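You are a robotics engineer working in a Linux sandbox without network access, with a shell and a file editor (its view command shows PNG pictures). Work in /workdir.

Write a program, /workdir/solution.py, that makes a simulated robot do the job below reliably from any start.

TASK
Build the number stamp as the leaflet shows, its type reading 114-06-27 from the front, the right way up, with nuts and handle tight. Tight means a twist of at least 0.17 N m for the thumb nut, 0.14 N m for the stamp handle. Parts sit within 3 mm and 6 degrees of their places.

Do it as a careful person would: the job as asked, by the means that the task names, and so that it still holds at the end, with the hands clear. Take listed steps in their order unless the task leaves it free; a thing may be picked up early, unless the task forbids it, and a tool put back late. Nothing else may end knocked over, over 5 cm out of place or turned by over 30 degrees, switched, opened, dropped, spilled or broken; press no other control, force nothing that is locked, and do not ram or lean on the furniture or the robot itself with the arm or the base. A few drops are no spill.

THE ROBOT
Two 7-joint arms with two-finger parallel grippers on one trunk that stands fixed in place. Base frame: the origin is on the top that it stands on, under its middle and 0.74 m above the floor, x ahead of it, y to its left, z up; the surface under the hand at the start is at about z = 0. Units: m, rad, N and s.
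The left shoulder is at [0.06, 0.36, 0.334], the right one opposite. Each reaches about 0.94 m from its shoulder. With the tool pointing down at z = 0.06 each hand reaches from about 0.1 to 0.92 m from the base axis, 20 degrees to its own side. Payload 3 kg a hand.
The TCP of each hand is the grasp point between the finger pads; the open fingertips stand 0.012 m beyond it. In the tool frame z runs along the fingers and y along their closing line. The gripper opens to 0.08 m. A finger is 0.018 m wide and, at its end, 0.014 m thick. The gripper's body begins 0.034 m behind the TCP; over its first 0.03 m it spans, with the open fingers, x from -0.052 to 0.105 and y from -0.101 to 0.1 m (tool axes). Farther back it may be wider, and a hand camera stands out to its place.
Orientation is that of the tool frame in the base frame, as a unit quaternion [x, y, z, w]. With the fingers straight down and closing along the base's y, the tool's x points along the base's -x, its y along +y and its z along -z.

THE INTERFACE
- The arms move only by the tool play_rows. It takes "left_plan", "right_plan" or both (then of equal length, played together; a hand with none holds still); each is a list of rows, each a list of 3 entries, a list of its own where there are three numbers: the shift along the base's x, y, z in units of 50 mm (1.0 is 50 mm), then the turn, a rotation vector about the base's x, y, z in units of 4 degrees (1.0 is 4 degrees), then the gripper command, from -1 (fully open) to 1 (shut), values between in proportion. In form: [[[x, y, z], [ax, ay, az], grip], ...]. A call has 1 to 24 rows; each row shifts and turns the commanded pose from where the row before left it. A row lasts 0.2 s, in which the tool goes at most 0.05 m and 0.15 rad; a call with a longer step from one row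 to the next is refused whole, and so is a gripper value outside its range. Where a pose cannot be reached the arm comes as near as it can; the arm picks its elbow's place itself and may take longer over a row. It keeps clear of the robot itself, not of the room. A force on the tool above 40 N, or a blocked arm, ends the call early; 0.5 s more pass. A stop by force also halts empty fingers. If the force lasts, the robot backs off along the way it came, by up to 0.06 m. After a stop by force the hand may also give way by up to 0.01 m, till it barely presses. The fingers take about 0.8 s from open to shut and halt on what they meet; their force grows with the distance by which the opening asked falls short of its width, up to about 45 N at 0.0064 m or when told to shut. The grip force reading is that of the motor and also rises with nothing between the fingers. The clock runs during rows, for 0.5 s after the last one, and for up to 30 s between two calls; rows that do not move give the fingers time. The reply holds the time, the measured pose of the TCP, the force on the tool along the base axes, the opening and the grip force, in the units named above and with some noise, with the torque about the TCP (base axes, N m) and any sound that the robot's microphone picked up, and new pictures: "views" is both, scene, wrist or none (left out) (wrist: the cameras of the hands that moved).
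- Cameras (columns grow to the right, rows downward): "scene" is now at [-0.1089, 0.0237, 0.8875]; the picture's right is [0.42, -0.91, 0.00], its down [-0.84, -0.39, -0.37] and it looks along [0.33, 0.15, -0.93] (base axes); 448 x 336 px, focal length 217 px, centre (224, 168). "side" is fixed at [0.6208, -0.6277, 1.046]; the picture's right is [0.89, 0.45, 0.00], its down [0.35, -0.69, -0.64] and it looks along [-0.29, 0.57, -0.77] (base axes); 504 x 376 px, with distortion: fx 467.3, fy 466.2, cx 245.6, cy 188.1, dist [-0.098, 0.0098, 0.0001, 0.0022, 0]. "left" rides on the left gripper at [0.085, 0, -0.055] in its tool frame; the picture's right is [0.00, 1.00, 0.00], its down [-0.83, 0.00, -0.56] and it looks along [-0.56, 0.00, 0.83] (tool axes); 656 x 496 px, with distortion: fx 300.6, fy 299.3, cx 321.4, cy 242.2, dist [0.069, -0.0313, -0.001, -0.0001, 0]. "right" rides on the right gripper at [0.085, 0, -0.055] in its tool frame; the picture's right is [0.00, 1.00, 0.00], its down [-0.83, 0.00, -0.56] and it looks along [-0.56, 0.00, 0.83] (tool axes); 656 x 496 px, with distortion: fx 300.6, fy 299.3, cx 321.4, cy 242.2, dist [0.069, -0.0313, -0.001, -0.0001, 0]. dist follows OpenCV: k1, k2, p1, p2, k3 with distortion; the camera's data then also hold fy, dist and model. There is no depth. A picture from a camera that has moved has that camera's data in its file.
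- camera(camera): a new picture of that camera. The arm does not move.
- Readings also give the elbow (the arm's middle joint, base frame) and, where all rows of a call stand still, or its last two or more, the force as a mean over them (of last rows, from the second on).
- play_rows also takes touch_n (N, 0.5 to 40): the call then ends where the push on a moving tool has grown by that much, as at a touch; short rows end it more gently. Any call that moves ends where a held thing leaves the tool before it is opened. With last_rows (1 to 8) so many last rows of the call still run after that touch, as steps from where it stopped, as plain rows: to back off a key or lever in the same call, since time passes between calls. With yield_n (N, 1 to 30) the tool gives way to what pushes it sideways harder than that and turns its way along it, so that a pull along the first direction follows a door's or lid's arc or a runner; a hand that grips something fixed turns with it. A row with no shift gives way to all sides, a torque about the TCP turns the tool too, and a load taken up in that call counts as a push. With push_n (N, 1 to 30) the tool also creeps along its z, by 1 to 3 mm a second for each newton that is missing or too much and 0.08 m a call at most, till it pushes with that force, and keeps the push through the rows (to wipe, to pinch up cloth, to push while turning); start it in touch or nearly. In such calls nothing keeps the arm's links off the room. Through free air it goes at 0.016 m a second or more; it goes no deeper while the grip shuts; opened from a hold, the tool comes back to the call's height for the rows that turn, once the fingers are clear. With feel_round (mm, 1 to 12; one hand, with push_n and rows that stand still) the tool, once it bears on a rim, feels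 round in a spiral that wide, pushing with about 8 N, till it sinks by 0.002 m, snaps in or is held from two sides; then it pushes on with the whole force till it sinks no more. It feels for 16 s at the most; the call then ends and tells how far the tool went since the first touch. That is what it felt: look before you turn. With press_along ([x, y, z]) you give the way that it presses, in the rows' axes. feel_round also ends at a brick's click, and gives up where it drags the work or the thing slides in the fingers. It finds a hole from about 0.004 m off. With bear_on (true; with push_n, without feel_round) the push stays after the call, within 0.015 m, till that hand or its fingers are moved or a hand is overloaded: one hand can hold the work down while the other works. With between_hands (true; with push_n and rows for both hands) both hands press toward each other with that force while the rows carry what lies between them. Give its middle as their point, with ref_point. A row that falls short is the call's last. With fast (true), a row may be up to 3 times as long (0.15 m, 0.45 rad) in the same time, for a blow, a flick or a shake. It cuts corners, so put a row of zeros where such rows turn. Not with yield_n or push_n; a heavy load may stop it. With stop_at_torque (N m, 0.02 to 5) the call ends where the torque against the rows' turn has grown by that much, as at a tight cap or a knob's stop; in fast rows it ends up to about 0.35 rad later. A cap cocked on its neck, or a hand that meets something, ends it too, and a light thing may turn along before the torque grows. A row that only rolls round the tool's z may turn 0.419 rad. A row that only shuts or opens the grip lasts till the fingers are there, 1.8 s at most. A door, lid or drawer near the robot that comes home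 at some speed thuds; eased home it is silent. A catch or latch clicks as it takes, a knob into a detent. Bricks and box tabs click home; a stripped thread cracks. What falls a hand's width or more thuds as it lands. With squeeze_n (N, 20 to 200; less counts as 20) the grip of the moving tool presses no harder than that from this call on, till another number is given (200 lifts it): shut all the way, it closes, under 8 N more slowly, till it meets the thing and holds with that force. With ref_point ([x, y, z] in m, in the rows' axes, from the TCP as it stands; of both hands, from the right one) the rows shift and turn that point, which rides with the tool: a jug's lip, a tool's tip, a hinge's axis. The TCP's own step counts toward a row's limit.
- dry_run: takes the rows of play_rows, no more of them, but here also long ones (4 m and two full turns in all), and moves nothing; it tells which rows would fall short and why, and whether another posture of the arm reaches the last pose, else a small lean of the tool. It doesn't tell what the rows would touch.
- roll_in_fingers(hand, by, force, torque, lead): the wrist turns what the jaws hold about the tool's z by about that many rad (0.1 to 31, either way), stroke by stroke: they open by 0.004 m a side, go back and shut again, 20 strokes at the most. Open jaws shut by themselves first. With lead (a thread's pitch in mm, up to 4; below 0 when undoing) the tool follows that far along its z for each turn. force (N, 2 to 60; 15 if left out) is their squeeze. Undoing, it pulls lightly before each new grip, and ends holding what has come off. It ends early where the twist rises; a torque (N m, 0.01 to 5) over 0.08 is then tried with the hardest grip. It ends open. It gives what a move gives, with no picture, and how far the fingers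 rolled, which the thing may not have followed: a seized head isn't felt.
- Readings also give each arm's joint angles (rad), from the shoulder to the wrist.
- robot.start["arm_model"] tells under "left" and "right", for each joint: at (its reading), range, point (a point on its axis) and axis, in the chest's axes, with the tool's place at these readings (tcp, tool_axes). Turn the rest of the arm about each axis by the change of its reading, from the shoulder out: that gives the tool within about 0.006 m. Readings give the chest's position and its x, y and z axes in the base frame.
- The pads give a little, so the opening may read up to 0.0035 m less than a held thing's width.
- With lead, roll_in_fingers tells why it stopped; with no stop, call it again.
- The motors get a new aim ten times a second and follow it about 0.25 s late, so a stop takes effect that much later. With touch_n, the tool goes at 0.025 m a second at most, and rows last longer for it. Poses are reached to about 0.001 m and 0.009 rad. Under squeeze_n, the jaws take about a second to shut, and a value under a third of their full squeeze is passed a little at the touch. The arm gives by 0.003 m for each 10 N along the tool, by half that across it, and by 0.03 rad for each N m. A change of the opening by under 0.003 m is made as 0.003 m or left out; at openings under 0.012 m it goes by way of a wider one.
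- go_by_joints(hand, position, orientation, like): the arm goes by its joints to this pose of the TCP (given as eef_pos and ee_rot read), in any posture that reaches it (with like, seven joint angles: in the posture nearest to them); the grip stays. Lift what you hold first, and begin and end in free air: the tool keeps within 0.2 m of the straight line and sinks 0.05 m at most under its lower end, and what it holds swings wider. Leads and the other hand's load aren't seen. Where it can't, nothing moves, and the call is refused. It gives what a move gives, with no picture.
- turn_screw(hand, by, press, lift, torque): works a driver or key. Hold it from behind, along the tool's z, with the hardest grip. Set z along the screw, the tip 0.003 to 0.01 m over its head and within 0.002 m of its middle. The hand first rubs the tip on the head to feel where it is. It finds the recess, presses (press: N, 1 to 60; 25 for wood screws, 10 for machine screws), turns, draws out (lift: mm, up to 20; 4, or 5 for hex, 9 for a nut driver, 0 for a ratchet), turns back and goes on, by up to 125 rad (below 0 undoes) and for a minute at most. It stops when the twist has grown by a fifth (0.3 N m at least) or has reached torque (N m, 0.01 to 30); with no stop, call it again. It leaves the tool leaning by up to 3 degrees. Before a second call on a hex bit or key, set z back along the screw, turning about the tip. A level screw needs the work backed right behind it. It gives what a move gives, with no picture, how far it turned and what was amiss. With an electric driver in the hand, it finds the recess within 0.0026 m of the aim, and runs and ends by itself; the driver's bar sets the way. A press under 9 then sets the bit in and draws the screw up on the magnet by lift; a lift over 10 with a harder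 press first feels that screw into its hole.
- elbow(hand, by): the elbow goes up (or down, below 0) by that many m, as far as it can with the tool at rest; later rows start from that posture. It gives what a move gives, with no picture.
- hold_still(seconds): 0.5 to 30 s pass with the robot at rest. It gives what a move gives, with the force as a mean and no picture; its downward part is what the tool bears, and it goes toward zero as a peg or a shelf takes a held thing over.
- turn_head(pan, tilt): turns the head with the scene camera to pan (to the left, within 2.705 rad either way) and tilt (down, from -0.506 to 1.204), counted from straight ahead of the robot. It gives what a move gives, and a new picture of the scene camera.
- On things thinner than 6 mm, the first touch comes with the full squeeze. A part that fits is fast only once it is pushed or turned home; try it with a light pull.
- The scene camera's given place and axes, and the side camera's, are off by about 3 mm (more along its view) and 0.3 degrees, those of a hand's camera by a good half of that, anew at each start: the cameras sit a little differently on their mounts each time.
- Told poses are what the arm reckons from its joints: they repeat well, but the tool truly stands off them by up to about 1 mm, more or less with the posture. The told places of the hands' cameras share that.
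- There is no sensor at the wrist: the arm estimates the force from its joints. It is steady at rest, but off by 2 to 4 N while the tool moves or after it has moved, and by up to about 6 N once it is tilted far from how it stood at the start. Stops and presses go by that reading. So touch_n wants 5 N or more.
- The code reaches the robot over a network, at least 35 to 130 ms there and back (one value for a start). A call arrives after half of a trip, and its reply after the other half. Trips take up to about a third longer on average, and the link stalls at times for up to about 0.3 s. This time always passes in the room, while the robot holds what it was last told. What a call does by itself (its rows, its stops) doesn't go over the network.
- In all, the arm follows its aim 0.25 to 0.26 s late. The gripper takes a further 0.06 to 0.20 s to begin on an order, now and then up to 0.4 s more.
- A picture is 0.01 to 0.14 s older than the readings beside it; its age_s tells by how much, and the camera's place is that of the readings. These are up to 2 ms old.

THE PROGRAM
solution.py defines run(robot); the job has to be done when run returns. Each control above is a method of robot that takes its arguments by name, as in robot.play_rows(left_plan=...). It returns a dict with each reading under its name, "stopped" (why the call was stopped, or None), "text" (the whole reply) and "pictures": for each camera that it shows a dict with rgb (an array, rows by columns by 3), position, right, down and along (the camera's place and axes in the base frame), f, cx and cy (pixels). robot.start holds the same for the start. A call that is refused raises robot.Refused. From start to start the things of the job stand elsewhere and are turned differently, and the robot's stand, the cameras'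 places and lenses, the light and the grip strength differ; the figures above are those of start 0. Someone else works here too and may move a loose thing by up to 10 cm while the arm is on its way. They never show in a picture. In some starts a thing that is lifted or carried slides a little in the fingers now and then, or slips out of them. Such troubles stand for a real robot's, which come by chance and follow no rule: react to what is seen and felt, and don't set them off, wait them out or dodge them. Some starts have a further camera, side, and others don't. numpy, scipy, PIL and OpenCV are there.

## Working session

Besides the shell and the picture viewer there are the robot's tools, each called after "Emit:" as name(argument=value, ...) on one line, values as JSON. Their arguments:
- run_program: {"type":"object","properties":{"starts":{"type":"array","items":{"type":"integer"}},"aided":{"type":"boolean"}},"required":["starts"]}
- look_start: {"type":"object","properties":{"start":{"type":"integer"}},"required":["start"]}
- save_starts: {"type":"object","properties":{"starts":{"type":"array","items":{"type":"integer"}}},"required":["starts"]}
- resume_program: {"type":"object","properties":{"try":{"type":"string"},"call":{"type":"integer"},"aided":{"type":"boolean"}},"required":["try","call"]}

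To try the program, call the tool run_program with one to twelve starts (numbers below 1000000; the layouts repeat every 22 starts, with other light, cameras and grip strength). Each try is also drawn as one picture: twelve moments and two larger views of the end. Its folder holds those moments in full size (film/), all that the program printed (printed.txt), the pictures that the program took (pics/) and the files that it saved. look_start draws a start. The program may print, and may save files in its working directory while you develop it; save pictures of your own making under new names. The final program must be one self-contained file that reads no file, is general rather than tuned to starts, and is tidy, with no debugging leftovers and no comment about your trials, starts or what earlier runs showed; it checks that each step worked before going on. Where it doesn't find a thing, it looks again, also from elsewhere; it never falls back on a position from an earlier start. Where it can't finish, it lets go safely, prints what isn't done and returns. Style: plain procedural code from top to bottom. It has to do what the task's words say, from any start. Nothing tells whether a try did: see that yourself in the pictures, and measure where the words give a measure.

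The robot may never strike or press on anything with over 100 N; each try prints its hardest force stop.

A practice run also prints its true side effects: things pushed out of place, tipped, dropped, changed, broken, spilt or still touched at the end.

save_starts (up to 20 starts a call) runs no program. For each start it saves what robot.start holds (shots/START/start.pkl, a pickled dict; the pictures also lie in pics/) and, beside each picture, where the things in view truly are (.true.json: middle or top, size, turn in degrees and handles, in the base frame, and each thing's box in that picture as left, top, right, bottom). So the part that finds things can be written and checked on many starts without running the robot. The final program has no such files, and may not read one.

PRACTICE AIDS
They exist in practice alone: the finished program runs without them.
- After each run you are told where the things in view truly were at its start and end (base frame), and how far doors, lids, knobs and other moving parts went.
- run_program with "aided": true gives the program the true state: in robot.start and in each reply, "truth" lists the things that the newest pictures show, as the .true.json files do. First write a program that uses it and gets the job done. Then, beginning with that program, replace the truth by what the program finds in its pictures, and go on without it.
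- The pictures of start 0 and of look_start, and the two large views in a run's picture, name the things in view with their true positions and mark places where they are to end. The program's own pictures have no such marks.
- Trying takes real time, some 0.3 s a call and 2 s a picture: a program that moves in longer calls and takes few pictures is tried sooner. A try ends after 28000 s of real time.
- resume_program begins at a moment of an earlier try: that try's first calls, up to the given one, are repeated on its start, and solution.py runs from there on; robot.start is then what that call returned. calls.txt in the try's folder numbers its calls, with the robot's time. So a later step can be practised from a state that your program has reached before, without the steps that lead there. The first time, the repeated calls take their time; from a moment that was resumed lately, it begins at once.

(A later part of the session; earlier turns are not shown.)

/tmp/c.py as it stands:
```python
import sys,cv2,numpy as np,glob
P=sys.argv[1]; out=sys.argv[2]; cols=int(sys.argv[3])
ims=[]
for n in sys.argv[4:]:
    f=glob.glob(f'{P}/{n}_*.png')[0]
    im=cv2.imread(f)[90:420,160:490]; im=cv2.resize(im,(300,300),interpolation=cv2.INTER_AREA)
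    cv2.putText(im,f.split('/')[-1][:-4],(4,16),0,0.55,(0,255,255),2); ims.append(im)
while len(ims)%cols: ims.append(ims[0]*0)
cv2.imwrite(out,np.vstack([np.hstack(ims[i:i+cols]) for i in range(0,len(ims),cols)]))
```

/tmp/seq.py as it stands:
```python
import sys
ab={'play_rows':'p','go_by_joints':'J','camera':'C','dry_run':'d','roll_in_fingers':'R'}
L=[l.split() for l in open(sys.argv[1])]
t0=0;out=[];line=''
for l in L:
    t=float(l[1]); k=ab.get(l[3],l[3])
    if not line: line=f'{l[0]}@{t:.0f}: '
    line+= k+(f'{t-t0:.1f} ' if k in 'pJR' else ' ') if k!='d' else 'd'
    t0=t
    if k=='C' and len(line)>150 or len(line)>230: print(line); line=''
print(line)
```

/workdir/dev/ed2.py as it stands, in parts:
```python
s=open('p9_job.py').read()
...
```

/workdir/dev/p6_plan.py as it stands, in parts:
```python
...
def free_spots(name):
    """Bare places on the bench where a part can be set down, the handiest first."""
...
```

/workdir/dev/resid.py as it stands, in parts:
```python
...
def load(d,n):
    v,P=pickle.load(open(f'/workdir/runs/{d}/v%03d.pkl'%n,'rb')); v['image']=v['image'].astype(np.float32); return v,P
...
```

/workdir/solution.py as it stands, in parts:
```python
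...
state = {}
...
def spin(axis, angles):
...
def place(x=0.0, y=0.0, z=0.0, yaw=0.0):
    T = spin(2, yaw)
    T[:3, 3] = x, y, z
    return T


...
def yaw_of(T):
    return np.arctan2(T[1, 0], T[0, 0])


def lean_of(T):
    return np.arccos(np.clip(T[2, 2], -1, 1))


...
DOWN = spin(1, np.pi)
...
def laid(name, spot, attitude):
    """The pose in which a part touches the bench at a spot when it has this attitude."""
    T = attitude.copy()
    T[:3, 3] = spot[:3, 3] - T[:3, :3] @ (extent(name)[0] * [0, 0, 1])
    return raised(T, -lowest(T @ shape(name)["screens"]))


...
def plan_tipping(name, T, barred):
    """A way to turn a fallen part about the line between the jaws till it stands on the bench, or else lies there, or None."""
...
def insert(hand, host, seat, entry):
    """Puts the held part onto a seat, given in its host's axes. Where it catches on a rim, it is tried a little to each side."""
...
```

```bash
cd /workdir; python /tmp/seq.py runs/055_start177/calls.txt | cut -c1-260; ls runs/055_start177/pics | grep png | sort -n | sed 's/.png//; s/_left/l/; s/_right/r/' | tr '\n' ' '
```

```text
1@1: p0.8 p0.7 p1.4 p0.7 J2.5 J2.5 J2.0 p2.3 C p1.3 C p1.4 C C J1.5 C J1.9 C J1.9 C J2.2 J2.1 p1.6 C p1.2 C p1.4 C C J2.2 C J2.4 C J11.4 J2.7 dp1.4 C J4.0 C 
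41@64: J9.1 C p1.4 J2.8 J1.4 J1.1 dp1.0 C dp2.0 C p1.2 p1.0 p1.4 p1.1 C p1.6 J1.3 J2.3 J1.5 dp1.8 J1.7 C dp1.8 C dp0.8 p1.3 p0.8 C dp0.7 C dp0.7 p1.4 p1.2 p1.2 p1.1 C 
84@103: p2.6 J2.9 J3.8 J2.7 C dp1.8 C p1.2 p0.9 p1.2 p1.2 C p1.4 J1.8 J1.5 C dp1.7 C dp0.7 p2.2 p2.1 p1.1 p1.0 C p2.9 J4.7 J4.0 C dp2.0 C p1.2 p1.0 p1.4 p1.1 C 
123@153: p1.4 J1.8 C dp2.0 C dp0.8 p2.3 p1.9 p1.7 p1.2 C p3.0 J2.5 J3.3 C dp1.7 C p1.2 p0.9 p1.2 p1.2 C p1.4 J1.4 J1.0 C dp1.9 C dp0.7 p2.2 p2.2 p1.1 p1.2 C 
162@204: p10.6 J4.1 J4.3 C dp1.8 C p1.2 p0.9 p1.2 p1.1 C p1.4 J1.9 J1.2 J1.3 J2.4 C dp1.1 p0.8 J1.4 J2.7 J2.2 C J2.9 C J3.5 C J8.9 C J3.0 C J3.6 C J4.7 C 
199@267: p4.7 J1.6 C dp2.0 C p1.2 p1.0 p1.3 p1.2 C p1.6 J1.7 J3.6 C dp2.0 C dp0.7 p2.4 p2.2 p1.1 p1.2 C p2.6 J2.2 J2.3 J2.2 J3.1 J2.1 C dp1.8 C p1.2 p1.0 p1.3 p1.2 C 
239@315: p1.5 J2.2 C dp1.7 C dp0.7 p2.2 p1.7 p1.2 p1.1 C p2.6 J1.4 J2.7 C dp1.8 C p1.2 p0.9 p1.4 p1.2 C p1.4 J2.2 J5.3 p1.7 C J3.9 C J5.0 C J5.2 C J3.8 C 
277@373: J4.9 C J4.4 C p4.4 J2.4 J3.5 J2.4 J1.9 C dp2.0 C p1.2 p1.0 p1.4 p1.1 C p1.5 J1.5 C dp2.0 C dp0.7 p2.4 p1.7 p1.1 p1.2 C p2.6 J2.1 J2.1 J2.0 J3.0 J1.0 C 
315@425: dp1.7 C p1.2 p0.9 p1.4 p1.1 C p1.4 J2.0 J2.2 J2.2 C dp1.9 C dp0.8 p2.3 p1.9 p1.1 p1.0 C p2.7 J2.2 J2.5 C dp1.7 C p1.2 p0.9 p1.4 p1.1 C p1.4 J3.0 J1.7 J1.8 C 
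355@470: dp1.8 C dp0.8 p2.3 p2.0 p1.1 p1.1 C p2.4 J2.6 J3.9 J2.8 C dp1.8 C p1.3 p1.0 p1.4 p1.1 C p1.4 J3.6 C dp2.0 C dp0.8 p2.3 p1.8 p1.1 p1.2 C J3.4 J1.8 J1.7 J2.7 J2.0 C 
397@526: p1.2 J2.2 C dp1.9 C p1.1 p1.0 p1.2 p1.1 C p1.6 J1.2 J1.7 C dp1.0 C dp0.7 p1.9 p2.1 p1.2 p0.9 C p4.9 J1.7 J1.3 C dp2.0 C p1.2 p1.0 p1.1 p1.2 C 
434@564: p1.6 J2.6 J2.2 C dp3.1 p2.5 p1.2 p1.9 p2.1 J2.6 C dp1.9 C p1.1 p1.0 p1.4 p1.1 C p1.6 J1.8 J1.4 J3.0 p1.8 C J3.1 C J3.9 C J7.2 J2.9 C J1.9 C J3.2 J2.8 J0.9 p1.5 C 
474@628: J2.1 C p8.8 J1.4 J2.8 J2.7 J1.6 C dp2.0 C p1.2 p1.0 p1.3 p1.2 C p1.6 J2.2 J3.6 C dp1.9 p2.4 p1.3 p1.4 J1.9 p1.4 C J3.0 C J1.7 J2.6 C J6.3 J2.9 C 
510@690: J3.1 C J2.4 J1.7 J1.7 C J1.7 J4.1 C J4.5 C J1.9 C J2.4 J2.7 C J2.1 C J5.3 C J2.8 J2.4 C J2.5 J2.7 C J1.5 J2.3 C J4.6 J3.5 C J1.7 C J1.9 C J1.9 C 
548@751: J1.9 J2.0 C J2.2 C J2.4 C J7.4 C J3.0 C J3.8 C J4.9 C J5.1 C J3.0 C J2.2 J2.4 C J2.7 J2.8 C J6.4 J3.2 J2.1 C J4.9 J4.4 C J2.1 J5.4 C J2.4 J2.0 J1.8 J1.5 J4.5 C 
589@844: J8.2 C J2.6 J2.6 C J4.4 J2.5 C J4.5 C J3.4 C J3.9 C J4.8 C J6.2 C J3.9 C J4.3 C J5.1 C J6.1 C J3.9 C J4.3 C p11.5 J2.4 J2.4 J3.3 J1.2 C J4.6 p1.3 C 
628@937: J3.0 C J2.3 J2.4 C J5.9 J3.3 C J3.0 C J1.9 J2.5 C J2.8 J2.7 C J4.5 C J2.6 J2.6 C J3.4 J2.7 C J2.8 C J4.5 C J1.9 C J1.3 J2.2 J1.5 J2.6 J1.9 C J2.8 C 
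666@1007: J5.3 J2.7 C J2.3 C J1.9 C J2.6 C J2.0 J2.8 C J2.3 C J2.5 C J7.6 C J3.1 C J2.1 J2.3 C J2.9 J2.6 C J6.3 C J3.0 C J3.8 C J4.9 C J3.4 J2.7 J3.1 J2.1 C 
705@1081: J4.8 J4.5 C J4.3 J3.1 C J2.5 J1.8 J2.0 J1.4 J4.6 C J35.9 C J3.9 J3.0 C J3.9 C J5.6 C J6.1 C J3.9 C J4.1 C J4.6 J1.6 J1.5 J3.2 C J3.0 C J2.0 J2.5 C 
742@1193: J2.7 J2.7 C J7.1 J2.1 C J3.3 J3.2 C J2.6 J2.2 C J4.1 C J6.3 C J1.5 C J2.0 C J1.8 C J2.0 J1.9 C J2.3 C J2.5 C J7.8 C J3.0 C J2.8 J1.6 C J2.8 J2.7 C 
781@1269: J6.3 C J3.0 C J3.8 C J4.9 C J3.6 J2.5 J3.2 J2.1 C J4.8 J4.5 C J4.3 J3.1 C J2.5 J1.8 J1.8 J3.3 J2.5 C J4.4 J5.2 C J2.7 J2.6 C J3.7 C J4.5 C J3.4 C 
818@1351: J3.9 C J4.9 C J6.1 C J3.9 C J4.2 C J5.5 C J6.1 C J3.9 C J4.3 C p12.6 J2.3 J3.0 J2.7 C dp2.0 C p1.2 p0.9 p1.2 p1.1 C p1.6 J2.1 J1.0 C dp2.9 p2.2 p1.2 p1.5 J1.4 p1.5 C 
861@1436: J3.1 C J3.9 C J4.4 J3.7 J3.2 C J5.9 C J3.8 C J4.2 C J4.1 C J6.1 C J3.9 C J4.1 C J4.7 C J5.7 C J3.6 C J4.1 C J6.0 C J1.7 C J1.9 C J1.9 C J2.0 J2.0 C 
902@1520: J2.2 C J2.4 C J7.1 J2.4 C J6.0 C J3.8 C J4.2 C J4.2 C J6.1 C J3.9 C J4.2 C J7.6 C J4.8 J4.5 C J2.7 J5.4 C J2.5 J1.8 J1.8 J3.3 J2.5 C p19.0 J3.3 J3.5 C 
941@1628: dp2.0 C p1.2 p1.0 p1.3 p1.2 C p1.9 J1.2 J2.4 J2.7 C J5.9 C J3.7 C J5.2 C J5.9 C J3.7 C J5.0 C J4.1 C J6.1 C J4.0 C J4.2 C J4.6 C J6.1 C J3.8 C 
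980@1710: J4.3 C J4.8 J2.2 C J1.5 C J1.9 C J1.9 C J2.7 J2.0 p1.6 C J2.3 C J2.5 C J7.4 J2.2 C J5.8 C J3.6 C J4.2 C J4.2 C J6.1 C J4.1 C J4.1 C J7.7 C J4.8 J4.7 C 
1021@1798: J5.1 J3.0 C J2.4 J2.0 J2.6 J1.4 J4.6 C p19.2 J5.3 J2.5 J1.1 C dp1.9 C p1.1 p1.0 p1.1 p1.2 C p1.5 J2.2 J1.0 C dp2.7 p2.4 p1.1 p1.6 J1.4 p1.3 C 
1055@1867: J3.0 C J2.0 J2.6 C J5.4 J3.7 C J1.9 C J2.0 J2.2 C J1.1 J2.2 J2.3 J2.9 J0.9 C J3.8 C J2.8 J2.4 C J3.2 J2.8 C J1.6 J2.2 C J5.4 C J2.0 C J1.1 J3.6 J2.5 C 
1093@1933: J2.7 C J5.8 C J1.6 C J1.7 C J2.8 J2.0 C J2.3 C J2.6 C J2.0 C J7.5 C J6.1 C J4.0 C J4.2 C J4.8 J1.6 J2.2 J3.1 C J1.9 C J2.0 J2.3 C J1.1 J2.3 J2.3 J3.6 J1.0 C 
1134@2010: J5.1 J2.8 C J4.8 J4.5 C J4.3 J3.1 C J2.5 J2.0 J1.9 J1.5 J4.6 C p31.6 J6.1 p3.0 p2.9 p1.5 J1.2 p2.0 C J3.9 J3.0 C J3.9 C J5.6 C J6.1 C J4.0 C 
1168@2121: J4.2 C J4.8 C J5.8 C J3.6 C J4.1 C J6.1 C J2.3 C J1.8 C J2.7 C J2.0 J2.2 C J1.7 C J1.7 C J7.6 C J3.0 C J3.8 C J4.9 C J4.2 C J1.9 C J1.9 J2.3 C 
1208@2191: J1.1 J2.2 J2.2 J2.9 J0.8 C J5.4 J2.8 C J4.8 J4.5 C J4.3 J3.1 C J2.5 J1.8 J2.0 J3.4 J2.2 C p22.4 J3.3 J2.0 J1.6 C dp2.0 C p1.3 p0.9 p1.4 p1.1 p1.4 p1.5 J1.7 p1.4 C 
1246@2282: J3.7 J2.2 J2.3 C J2.7 J2.8 C J3.8 C J3.7 J2.3 J2.2 C J2.8 J2.7 C J2.0 J2.2 C J4.5 J3.0 C J1.5 C J1.7 C J2.0 J2.0 C J1.6 C J1.8 C J1.9 C J7.0 J2.4 C 
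1284@2346: J2.9 J3.7 C J2.9 J2.7 C J1.6 J2.8 C J4.4 J3.9 C J3.0 C J3.8 C J4.9 C J3.7 J2.6 J3.2 J2.1 C J4.8 J4.5 C J2.2 J5.4 C J2.4 J1.9 J1.8 J1.4 J4.6 C 
1319@2429: J8.4 C J2.6 J2.6 C J4.4 J2.5 C J4.3 C J3.2 C J3.8 C J4.9 C J6.1 C J3.9 C J4.2 C J5.3 C J6.1 C J3.9 C J4.2 C p13.4 J1.6 C dp1.9 C p1.1 p1.0 p1.4 p1.1 C 
1360@2515: p1.5 J1.4 J2.2 C dp2.0 p2.7 p1.1 p1.6 J1.4 p1.5 C J6.0 C J3.8 C J5.2 C J5.9 C J3.8 C J4.1 C J4.1 C J6.1 C J3.9 C J4.1 C J4.8 C J5.7 C J3.5 C 
1398@2595: J4.1 C J6.1 C J2.2 C J1.8 C J2.6 C J1.9 J2.0 C J1.6 C J1.7 C J7.7 J2.2 C J6.0 C J3.8 C J4.1 C J4.0 C J6.1 C J3.9 C J4.1 C J7.5 C J4.8 J4.5 C 
1437@2680: J4.4 J3.1 C J2.4 J1.8 J1.9 J1.5 J4.6 C J8.6 C J2.6 J2.5 C J4.4 J2.4 C J4.4 C J3.3 C J3.8 C J5.5 C J6.0 C J3.8 C J4.1 C J4.0 C J6.1 C J3.9 C 
1474@2766: J4.2 C p19.4 J2.3 J2.4 J2.7 J2.1 C dp2.0 C p1.3 p1.8 p1.3 p1.2 C p1.6 J2.7 C dp2.2 p2.1 p1.6 p1.5 J1.3 p1.6 C J3.0 C J2.3 J2.8 C J7.3 J1.8 C 
1509@2838: J4.0 C J1.6 J2.9 C J1.6 J4.0 C J4.6 C J1.9 C J2.6 J2.7 C J2.1 C J5.2 C J2.8 J2.4 C J3.2 J2.8 C J2.4 J2.4 C J5.5 J3.4 C J1.6 C J2.0 C J2.7 C 
1546@2902: J2.8 J1.9 C J1.7 C J2.4 C J7.2 C J3.0 C J3.8 C J4.9 C J4.7 C J3.1 C J4.2 C J4.6 C J5.4 J2.7 J1.9 J2.1 C J4.8 J4.5 C J2.0 J5.4 C J2.4 J2.0 J2.6 J2.2 J4.5 C 
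1586@3019: p31.7 J6.9 p3.0 p2.2 p1.3 J1.2 p1.6 C J3.9 J3.0 C J3.9 C J5.5 C J6.1 C J4.0 C J4.2 C J4.8 J1.6 J2.2 J2.5 C J3.0 C J3.5 C J4.6 C J5.4 J2.4 C 
1621@3100: J4.4 J2.2 C J3.6 C J4.1 C J6.2 C J2.3 C J1.9 C J2.0 C J2.8 J2.7 C J2.2 C J2.4 C J7.0 C J3.0 C J3.5 C J4.6 C J4.8 C J3.0 C J3.7 C J4.9 C J4.3 J3.3 J3.3 J2.1 C 
1664@3186: J4.8 J4.5 C J4.3 J3.2 C J2.5 J1.8 J1.8 J4.0 J2.6 C J4.4 J5.1 C J3.3 J3.3 C J3.6 C J4.4 C J3.3 C J3.9 C J4.8 C J6.1 C J3.9 C J4.2 C J5.1 C J6.0 C 
1702@3277: J3.9 C J4.2 C J6.3 C J2.4 J1.5 J2.7 J2.6 C J4.4 J2.1 J2.0 J3.8 J2.0 C J3.9 C J5.2 C J3.6 C J5.2 C J3.8 C J5.3 C J1.8 J1.3 dp1.6 dp1.5 dp1.1 dp3.5 dp1.2 dp1.2 dp1.2 ddp1.1 dp1.4 dp1.5 dp1.0 J1.3 dp1.4 J3.0 J3.0 J3.5 J1.6 
1763@3373: C J5.9 J1.4 C J3.0 C J5.5 C J3.1 C J2.5 J2.8 C J3.2 J2.3 C J4.0 C J3.2 C J5.4 C J4.1 C J6.6 C J3.0 C J3.4 C J4.6 C J5.7 J2.2 C J3.1 C J5.1 C 
1802@3457: J3.0 C J5.7 C J4.6 C J5.4 C J3.0 C J5.9 C J4.8 C J4.9 C J2.9 C J5.8 C J4.8 C J5.6 J2.2 J2.9 C J3.4 C J5.6 C J3.2 C J5.5 C J4.2 C J4.9 C J3.0 C 
1842@3552: J5.3 C J4.1 C J4.8 C J3.1 C J5.4 C J4.1 C J6.1 C J3.0 C J4.9 C J3.0 C J3.8 C J4.9 C J4.6 J3.1 J3.2 J2.1 C J5.1 J4.1 C J7.4 J3.6 C J5.7 J4.0 C 
1880@3647: J4.5 J4.6 C J5.5 J1.7 C J7.2 J1.7 C J4.9 J4.1 C J6.0 J3.0 C J4.2 J5.1 C J7.5 J2.5 C J4.5 C J3.1 C J3.2 C J6.2 J2.2 J3.2 J2.8 C J3.8 J5.1 C J3.4 C 
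1917@3747: J3.3 J5.3 C J2.1 C J4.4 C J9.5 C J3.7 J5.4 C J4.7 C J2.6 J2.8 C J5.6 J3.9 C J2.4 J4.2 C J4.2 C J1.6 J4.9 C J4.1 J2.6 J2.7 J2.5 C J4.0 C J4.4 J6.0 C 
1955@3847: J5.9 J3.4 C J1.3 J4.1 C J3.7 C J5.7 C J2.9 C J5.3 C J4.3 C J7.5 C J1.8 J3.2 C J2.0 C J4.2 J2.3 J2.3 C J6.2 J3.0 J2.0 C J3.7 C J4.1 J3.0 C J3.4 J5.4 C 
1994@3937: J4.5 J4.5 C J5.3 J3.7 C J6.8 J5.1 C J3.4 J5.4 C J3.6 J2.3 C J1.3 J4.2 C J6.3 J3.1 
000l 000r 000_scene 000_side 011l 013l 015l 016l 018l 021l 023l 028r 030r 032r 033r 036r 038r 045l 048l 051l 062l 065l 071l 084l 088l 093l 096l 104l 111l 114l 120l 125l 128l 136l 142l 145l 150l 154l 157l 165l 170l 173l 178l 183l 186l 194l 199l 202l 208l 216l 223r 225r 228r 230r 232r 235r 237r 240r 243r 249r 253r 256r 264r 273l 276l 281l 284l 287l 295l 299l 302l 308l 313l 315l 318l 320l 322l 324l 326l 333r 336r 341r 344r 348r 355r 364l 367l 372l 378l 381l 389l 393l 396l 401l 408l 411l 418l 423l 426l 432l 435l 438l 445l 453r 456r 459r 464r 468r 471r 478r 483r 486r 491r 495r 504r 507r 512r 518r 520r 522r 526r 528r 533l 535l 542r 545r 550r 554r 562r 564r 567r 571r 573r 577r 580r 582r 584r 587l 589l 592l 595r 598l 601l 604l 606l 608l 610l 613r 615r 617r 620r 622r 624r 626r 628r 630r 633r 636r 641l 644l 647l 654l 656l 660r 663l 665l 667l 669l 671l 673l 675l 677l 679l 682l 684l 686l 692r 695r 697r 700r 704r 706r 709r 712r 714r 717l 720r 722r 724r 726r 735l 737l 740l 742l 744l 746l 749r 751r 753r 755r 757r 760r 763r 766r 768r 770r 772r 777l 780l 783l 790l 793l 796l 798l 800l 802l 804l 806l 812r 814r 817r 820r 824l 827l 830l 832l 834l 836l 838l 840l 843r 845r 847r 849r 851r 854r 857r 860r 862r 864r 866r 871l 874l 877l 884r 887r 891l 893l 895l 897l 899l 901l 903l 905l 907l 909l 911l 913l 915l 921r 924r 929r 933r 941r 943r 945r 949l 951l 953l 955l 957l 959l 961l 964l 966l 968l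 970l 972l 974l 976l 978l 980l 983r 985r 987r 990l 992l 994l 996l 998l 1000l 1002l 1005l 1007l 1010l 1013l 1020r 1024r 1027r 1032r 1037l 1040l 1042l 1044l 1046l 1048l 1050l 1052l 1054l 1056l 1058l 1060l 1062l 1064l 1066l 1069l 1071l 1073l 1075l 1079r 1081r 1083r 1087l 1089l 1091l 1093l 1095l 1097l 1099l 1101l 1103l 1106l 1109l 1116l 1122r 1125r 1130r 1134r 1142r 1144r 1147r 1150r 1152r 1155r 1162l 1164l 1167r 1170l 1173l 1175l 1177l 1182r 1184r 1186r 1188r 1190r 1193l 1195l 1197l 1199l 1201l 1203l 1205l 1207l 1213r 1215r 1218r 1225l 1228l 1231l 1234l 1242l 1250l 1253l 1255l 1257l 1259l 1261l 1263l 1265l 1267l 1269l 1271l 1274l 1276l 1278l 1280l 1283r 1285r 1287r 1289r 1291r 1293r 1295r 1297r 1299r 1302r 1309l 1312l 1315l 1318l 1325r 1331r 1334r 1343r 1347r 1350r 1352r 1356r 1359r 1362r 1365r 1367r 1369r 1372l 1374l 1376l 1378l 1381r 1384r 1387r 1390r 1393r 1395r 1397r 1400r 1405l 1408l 1411l 1418l 1420l 1423r 1426l 1428l 1430l 1432l 1434l 1436l 1438l 1440l 1442l 1444l 1446l 1448l 1452l 1455l 1460l 1464l 1472l 1474l 1476l 1478l 1480l 1482l 1484l 1486l 1488l 1490l 1492l 1494l 1496l 1498l 1500l 1502l 1504l 1506l 1508l 1511r 1513r 1515r 1518l 1520l 1522l 1525l 1527l 1529l 1531l 1533l 1535l 1538l 1541l 1548l 1550l 1553r 1556l 1558l 1560l 1562l 1564l 1566l 1568l 1570l 1572l 1574l 1576l 1578l 1585r 1588r 1593r 1596r 1604r 1606r 1609r 1612r 1614r 1617r 1620r 1622r 1624r 1627l 1629l 1631l 1634r 1637l 1640l 1643l 1645l 1647l 1649l 1652r 1654r 1656r 1658r 1660r 1662r 1664r 1667r 1669r 1671r 1673r 1679l 1682l 1685l 1692l 1700l 1703l 1705l 1707l 1709l 1711l 1713l 1719r 1721r 1723r 1726r 1729l 1732l 1734l 1736l 1738l 1740l 1742l 1744l 1747r 1749r 1751r 1753r 1755r 1757r 1759r 1761r 1763r 1765r 1767r 1772l 1775l 1778l 1785r 1788r 1791l 1793l 1795l 1797l 1799l 1801l 1804l 1806l 1808l 1810l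 1812l 1814l 1816l 1818l 1824r 1831l 1833l 1835l 1837l 1839l 1841l 1843l 1905r 1908r 1910r 1912r 1914r 1917r 1920r 1922r 1924r 1926r 1928r 1931r 1933r 1935r 1937r 1940l 1942l 1944l 1946l 1948l 1950l 1952l 1954l 1956l 1958l 1960l 1962l 1964l 1966l 1971r 1973r 1975r 1977r 1979r 1981r 1983r 1985r 1987r 1989r 1991r 1993r 1995r 1997r 1999r 2001r 2003r 2005r 2007r 2009r 2015l 2018l 2021l 2024l 2027l 2030l 2033l 2036l 2039l 2042l 2045l 2047l 2049l 2051l 2056r 2059r 2061r 2064r 2066r 2068r 2070r 2073r 2075r 2078r 2081r 2085r 2087r 2090r 2095l 2097l 2100l 2103l 2106l 2108l 2110l 2112l 2114l 2116l 2118l 2121l 2123l 2127r 2131r 2133r 2136r 2139r 2142r 2145r 2148r 2151r 2154r 2157r 
```

View /workdir/runs/055_start177/film.png

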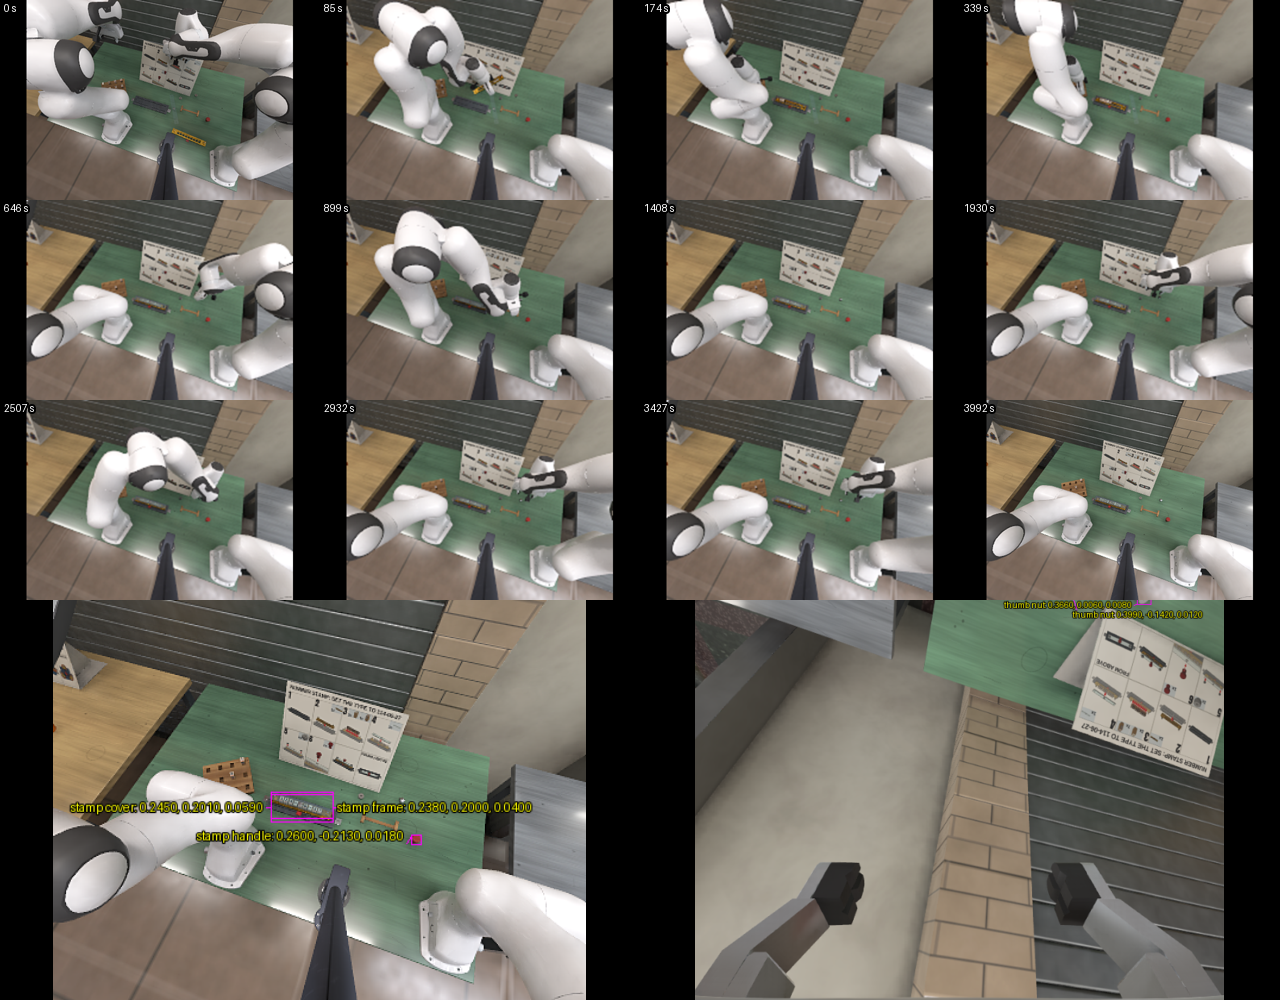

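```bash
cd /workdir; python /tmp/c.py runs/055_start177/pics /tmp/a.png 5 453 456 464 468 478 483 486 491 507 512 518 520 522 528 535 542 545 550 554 562 564 567 571 573 577; python /tmp/c.py runs/055_start177/pics /tmp/b.png 5 871 874 877 884 887 921 924 929 933 941 1020 1024 1027 1032 1037 1122 1125 1130 1134 1142 1455 1460 1464 1472 1474
```

```text
(no output)
```

View /tmp/a.png

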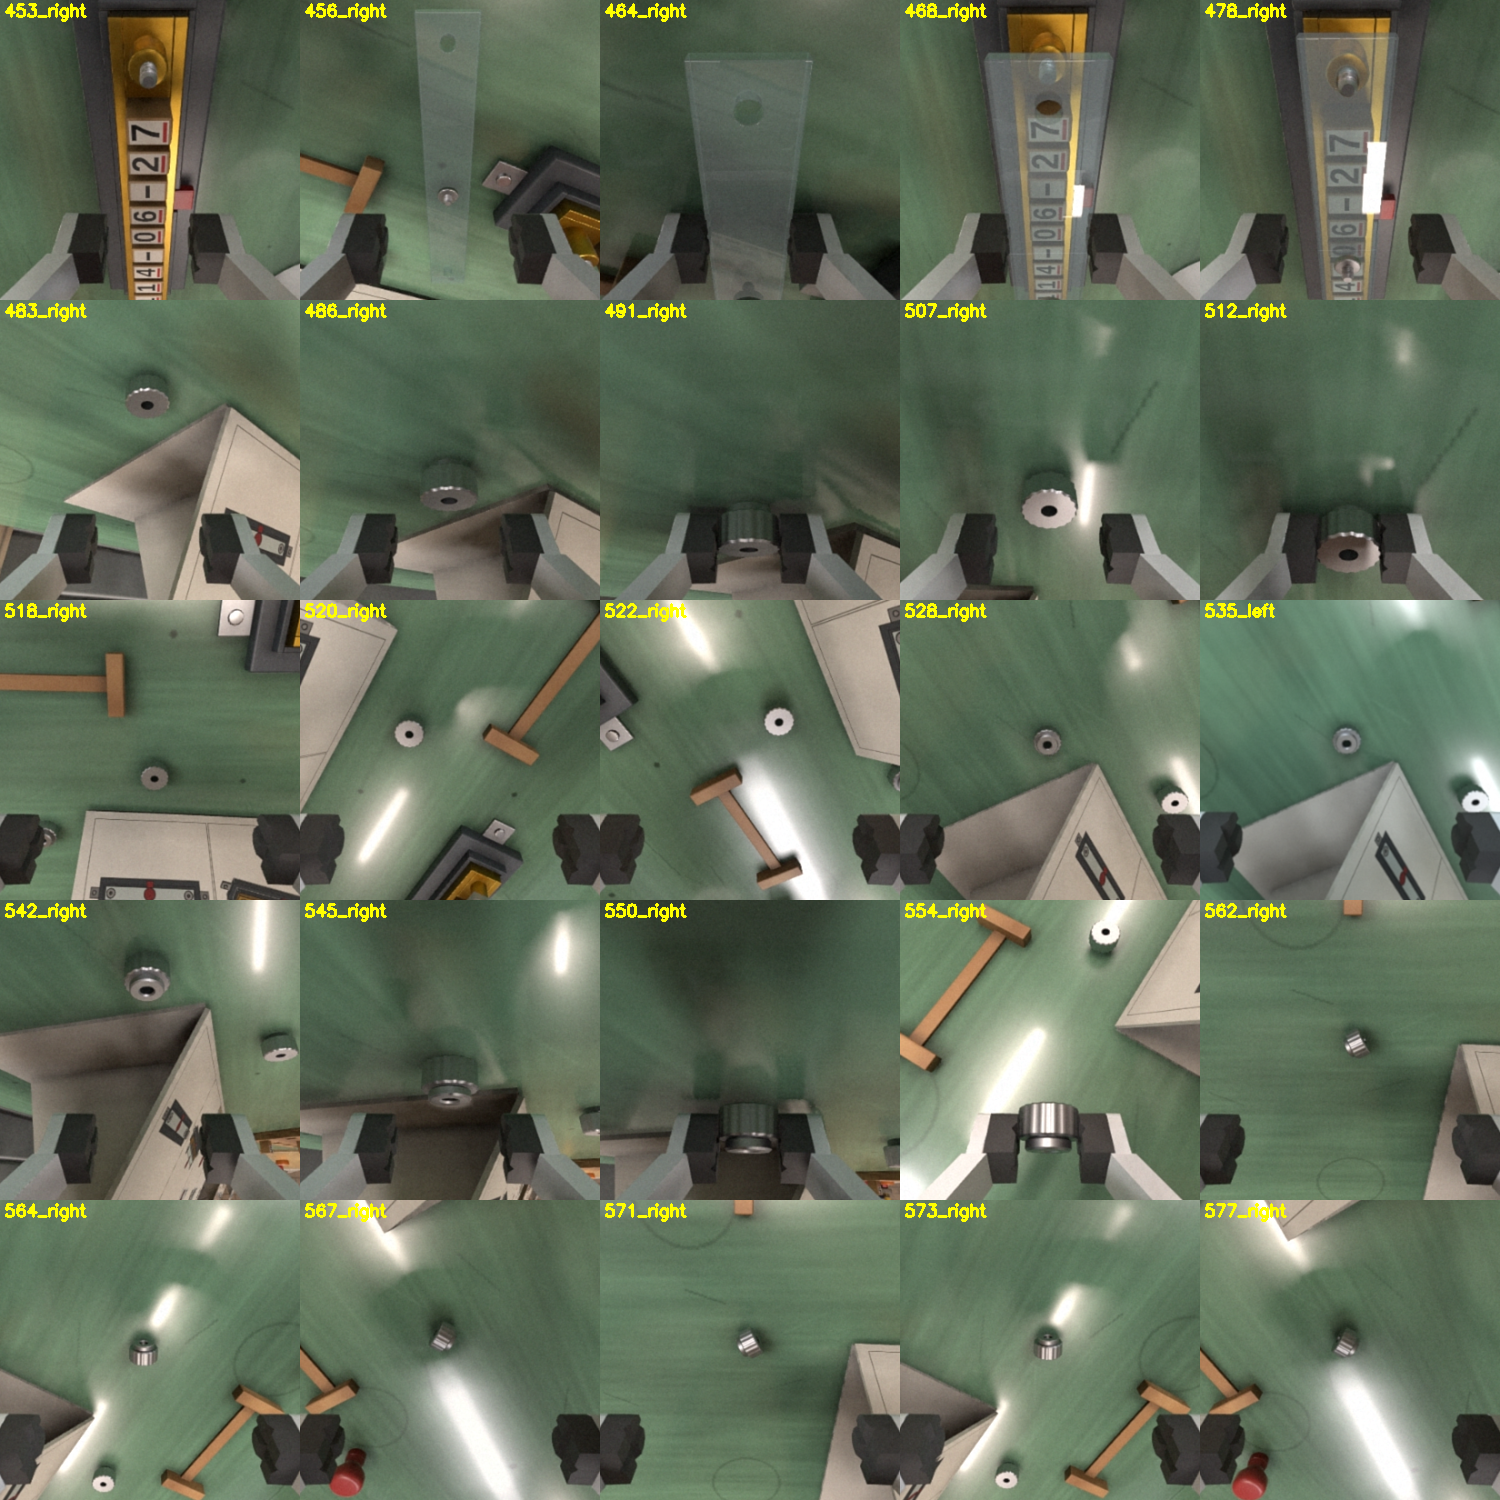

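View /tmp/b.png

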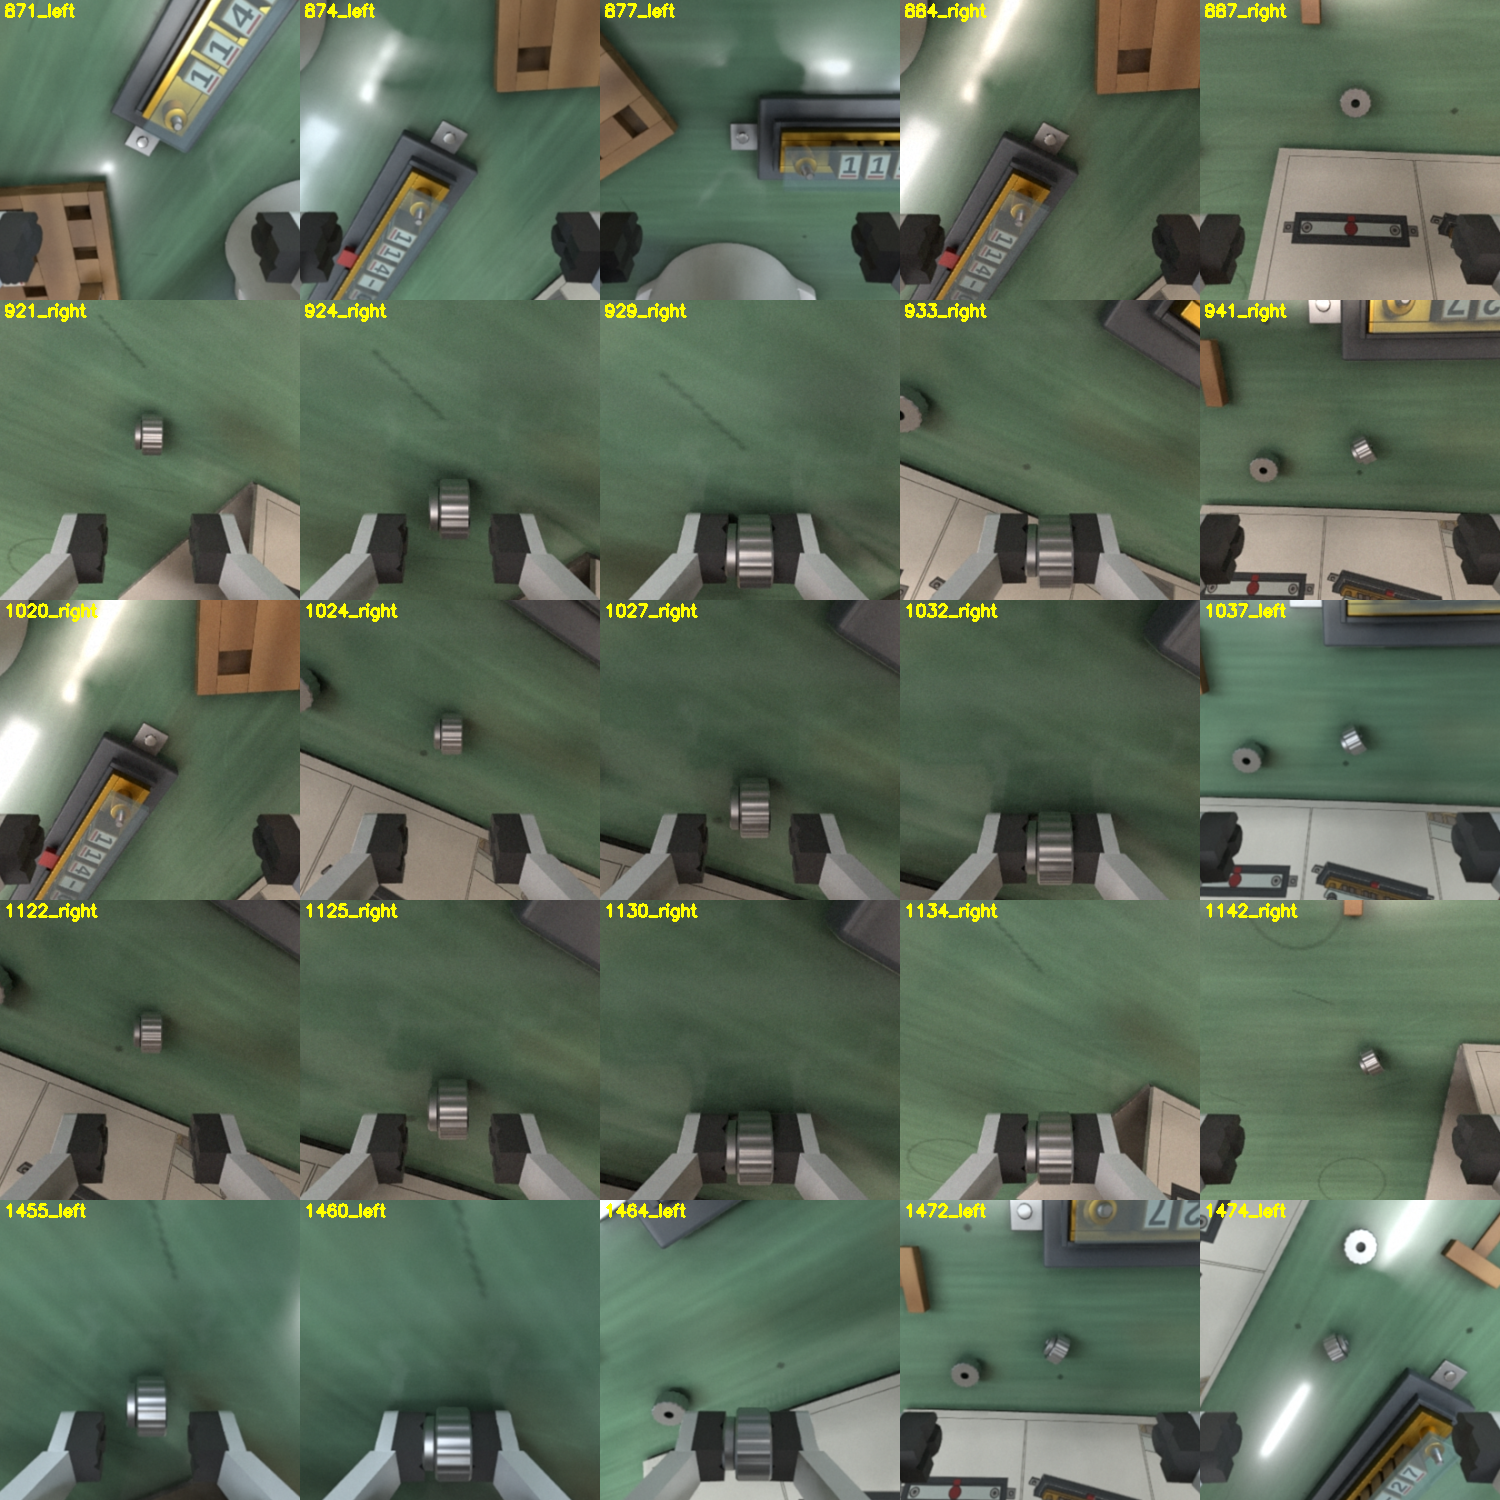

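```bash
cd /workdir; ls runs/052_start155 | grep -v "^v[0-9]" | head -30; cat > dev/t80.py <<'E'
import sys,pickle,time
sys.path.insert(0,'/workdir')
import numpy as np
import solution as S
from solution import *
np.set_printoptions(precision=2,suppress=True,linewidth=200)
import glob
f=[g for g in glob.glob('/workdir/runs/052_start155/state_*.pkl')]
print(f)
st=pickle.load(open([g for g in f if 'cover' in g][0],'rb'))
state.update(st)
for k,T in state['places'].items(): print(k,T[:3,3],round(np.degrees(yaw_of(T))))
print([s[:2,3] for s in free_spots('nut 1')])
E
python dev/t80.py; sed -n '/^def plan_tipping/,/^def plan_meeting/p' dev/p6_plan.py
```

```text
calls.txt
film
film.png
pics
printed.txt
solution.py
state_cover.pkl
state_frame.pkl
state_nuts.pkl
state_survey.pkl
state_type.pkl
trace.txt
['/workdir/runs/052_start155/state_type.pkl', '/workdir/runs/052_start155/state_frame.pkl', '/workdir/runs/052_start155/state_survey.pkl', '/workdir/runs/052_start155/state_nuts.pkl', '/workdir/runs/052_start155/state_cover.pkl']
leaflet [512.25 149.7    0.  ] -93
jig [245.48 199.2    0.  ] -90
rack [270.86 510.26   0.  ] -57
rest [290.03 -83.94   0.  ] -91
handle [ 260.92 -213.3     0.  ] 0
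nut 1 [427.65 -99.6    0.  ] 0
nut 2 [365.77   5.09   0.  ] 0
type 1 [212.08 499.78   5.  ] -58
type 6 [283.79 491.99   5.  ] -57
type 11 [355.05 484.4    5.  ] -57
frame [245.42 200.94  16.55] -90
type 5 [245.16 272.94  14.55] -90
type 10 [245.22 254.94  14.55] -90
type 3 [245.29 236.94  14.55] -90
type 2 [245.36 218.94  14.55] -90
type 0 [245.42 200.94  14.55] -90
type 7 [245.49 182.94  14.55] -90
type 8 [245.55 164.94  14.55] -90
type 9 [245.62 146.94  14.55] -90
type 4 [245.69 128.94  14.55] -90
cover [245.42 200.94  50.55] -90
[array([ 400., -140.]), array([340.,  80.]), array([ 380., -220.]), array([ 460., -180.]), array([340., 160.]), array([ 340., -280.]), array([ 440., -260.]), array([360., -60.])]
def plan_tipping(name, T, barred):
    """A way to turn a fallen part about the line between the jaws till it stands on the bench, or else lies there, or None."""
    for lean, spot in itertools.product(np.radians(TIPPING[kind(name)][1]), free_spots(name)[:5]):
        if lean < 1 or lean < lean_of(T) + 0.35 and norm(spot[:2, 3] - T[:2, 3]) > 50:
            attitudes = [spin(2, yaw) @ spin(1, lean) @ spin(2, -turn) for yaw in np.radians(range(0, 360, 30)) for turn in jaw_turns(name, T)]
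            plan = plan_move(name, T, [laid(name, spot, attitude) for attitude in attitudes], barred, 8, (0, 3))
            if plan:
                return plan
    return None


def plan_meeting(giver):
```

```bash
cd /workdir; cat > dev/t81.py <<'E'
import sys,pickle,time
sys.path.insert(0,'/workdir')
import numpy as np
from solution import *
np.set_printoptions(precision=2,suppress=True,linewidth=200)
state.update(pickle.load(open('/workdir/runs/052_start155/state_cover.pkl','rb')))
name='nut 1'
for sp in ((400,-142),(340,80)):
  for yaw in range(0,360,30):
    T=laid(name,place(*sp),spin(2,np.radians(yaw))@spin(1,np.pi/2))
    state['places'][name]=T
    t=time.process_time(); p=plan_tipping(name,T,[])
    print(sp,yaw,p and (p['hand'],p['width'],round(np.degrees(lean_of(p['goal']))),p['goal'][:2,3],'axis yaw',round(np.degrees(np.arctan2(p['goal'][1,2],p['goal'][0,2]))),round(p['cost'],1),'tilts',round(np.degrees(lean_of(T@p['G']@DOWN))),round(np.degrees(lean_of(p['goal']@p['G']@DOWN)))),round(time.process_time()-t,1),flush=True)
E
timeout 550 python dev/t81.py
```

```text
(400, -142) 0 ('right', np.float64(15.0), 90, array([336.25,  86.5 ]), 'axis yaw', -60, np.float64(1.1), 'tilts', 2, 2) 8.9
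(400, -142) 30 ('right', 23, 90, array([333.5 ,  76.25]), 'axis yaw', 30, np.float64(1.1), 'tilts', 2, 2) 8.9
(400, -142) 60 ('right', 23, 90, array([333.5 ,  76.25]), 'axis yaw', 30, np.float64(1.1), 'tilts', 2, 2) 7.3
(400, -142) 90 ('left', 23, 24, array([ 396.95, -140.  ]), 'axis yaw', 0, np.float64(3.4), 'tilts', 14, 52) 4.8
(400, -142) 120 ('right', np.float64(15.0), 90, array([343.75,  73.5 ]), 'axis yaw', 120, np.float64(1.1), 'tilts', 2, 2) 10.0
(400, -142) 150 ('right', np.float64(15.0), 90, array([343.75,  73.5 ]), 'axis yaw', 120, np.float64(1.1), 'tilts', 2, 2) 7.5
(400, -142) 180 ('right', 23, 12, array([ 400.78, -141.35]), 'axis yaw', 120, np.float64(3.4), 'tilts', 22, 56) 1.8
(400, -142) 210 ('right', 23, 12, array([ 400.78, -141.35]), 'axis yaw', 120, np.float64(3.5), 'tilts', 22, 56) 1.2
(400, -142) 240 ('right', 23, 12, array([ 400.78, -141.35]), 'axis yaw', 120, np.float64(2.4), 'tilts', 26, 52) 2.2
(400, -142) 270 ('right', 23, 12, array([ 400.78, -141.35]), 'axis yaw', 120, np.float64(2.1), 'tilts', 26, 52) 1.4
(400, -142) 300 ('right', 23, 12, array([ 400.78, -141.35]), 'axis yaw', 120, np.float64(1.9), 'tilts', 26, 52) 1.0
(400, -142) 330 ('right', 23, 12, array([ 400.78, -141.35]), 'axis yaw', 120, np.float64(2.4), 'tilts', 46, 32) 1.2
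(340, 80) 0 ('left', 23, 90, array([ 393.5 , -143.75]), 'axis yaw', 30, np.float64(1.2), 'tilts', 6, 6) 13.9
(340, 80) 30 ('right', 23, 90, array([ 393.5 , -143.75]), 'axis yaw', 30, np.float64(1.1), 'tilts', 2, 2) 13.7
(340, 80) 60 ('left', np.float64(15.0), 90, array([ 392.5, -140. ]), 'axis yaw', 0, np.float64(1.2), 'tilts', 6, 6) 14.1
(340, 80) 90 ('left', np.float64(15.0), 90, array([ 392.5, -140. ]), 'axis yaw', 0, np.float64(1.3), 'tilts', 6, 6) 14.2
(340, 80) 120 ('right', np.float64(15.0), 90, array([ 403.75, -146.5 ]), 'axis yaw', 120, np.float64(1.1), 'tilts', 2, 2) 14.7
(340, 80) 150 ('right', 23, 90, array([ 393.5 , -143.75]), 'axis yaw', 30, np.float64(1.1), 'tilts', 2, 2) 14.7
(340, 80) 180 ('right', 23, 90, array([ 393.5 , -143.75]), 'axis yaw', 30, np.float64(1.1), 'tilts', 2, 2) 14.1
(340, 80) 210 ('left', 23, 90, array([ 406.5 , -136.25]), 'axis yaw', -150, np.float64(1.2), 'tilts', 2, 2) 13.7
(340, 80) 240 ('right', np.float64(15.0), 90, array([ 403.75, -146.5 ]), 'axis yaw', 120, np.float64(1.1), 'tilts', 6, 6) 14.6
(340, 80) 270 ('right', np.float64(15.0), 90, array([ 403.75, -146.5 ]), 'axis yaw', 120, np.float64(1.1), 'tilts', 6, 6) 14.4
(340, 80) 300 ('right', np.float64(15.0), 90, array([ 403.75, -146.5 ]), 'axis yaw', 120, np.float64(1.1), 'tilts', 2, 2) 14.0
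(340, 80) 330 ('left', 23, 90, array([ 393.5 , -143.75]), 'axis yaw', 30, np.float64(1.2), 'tilts', 6, 6) 13.9
```

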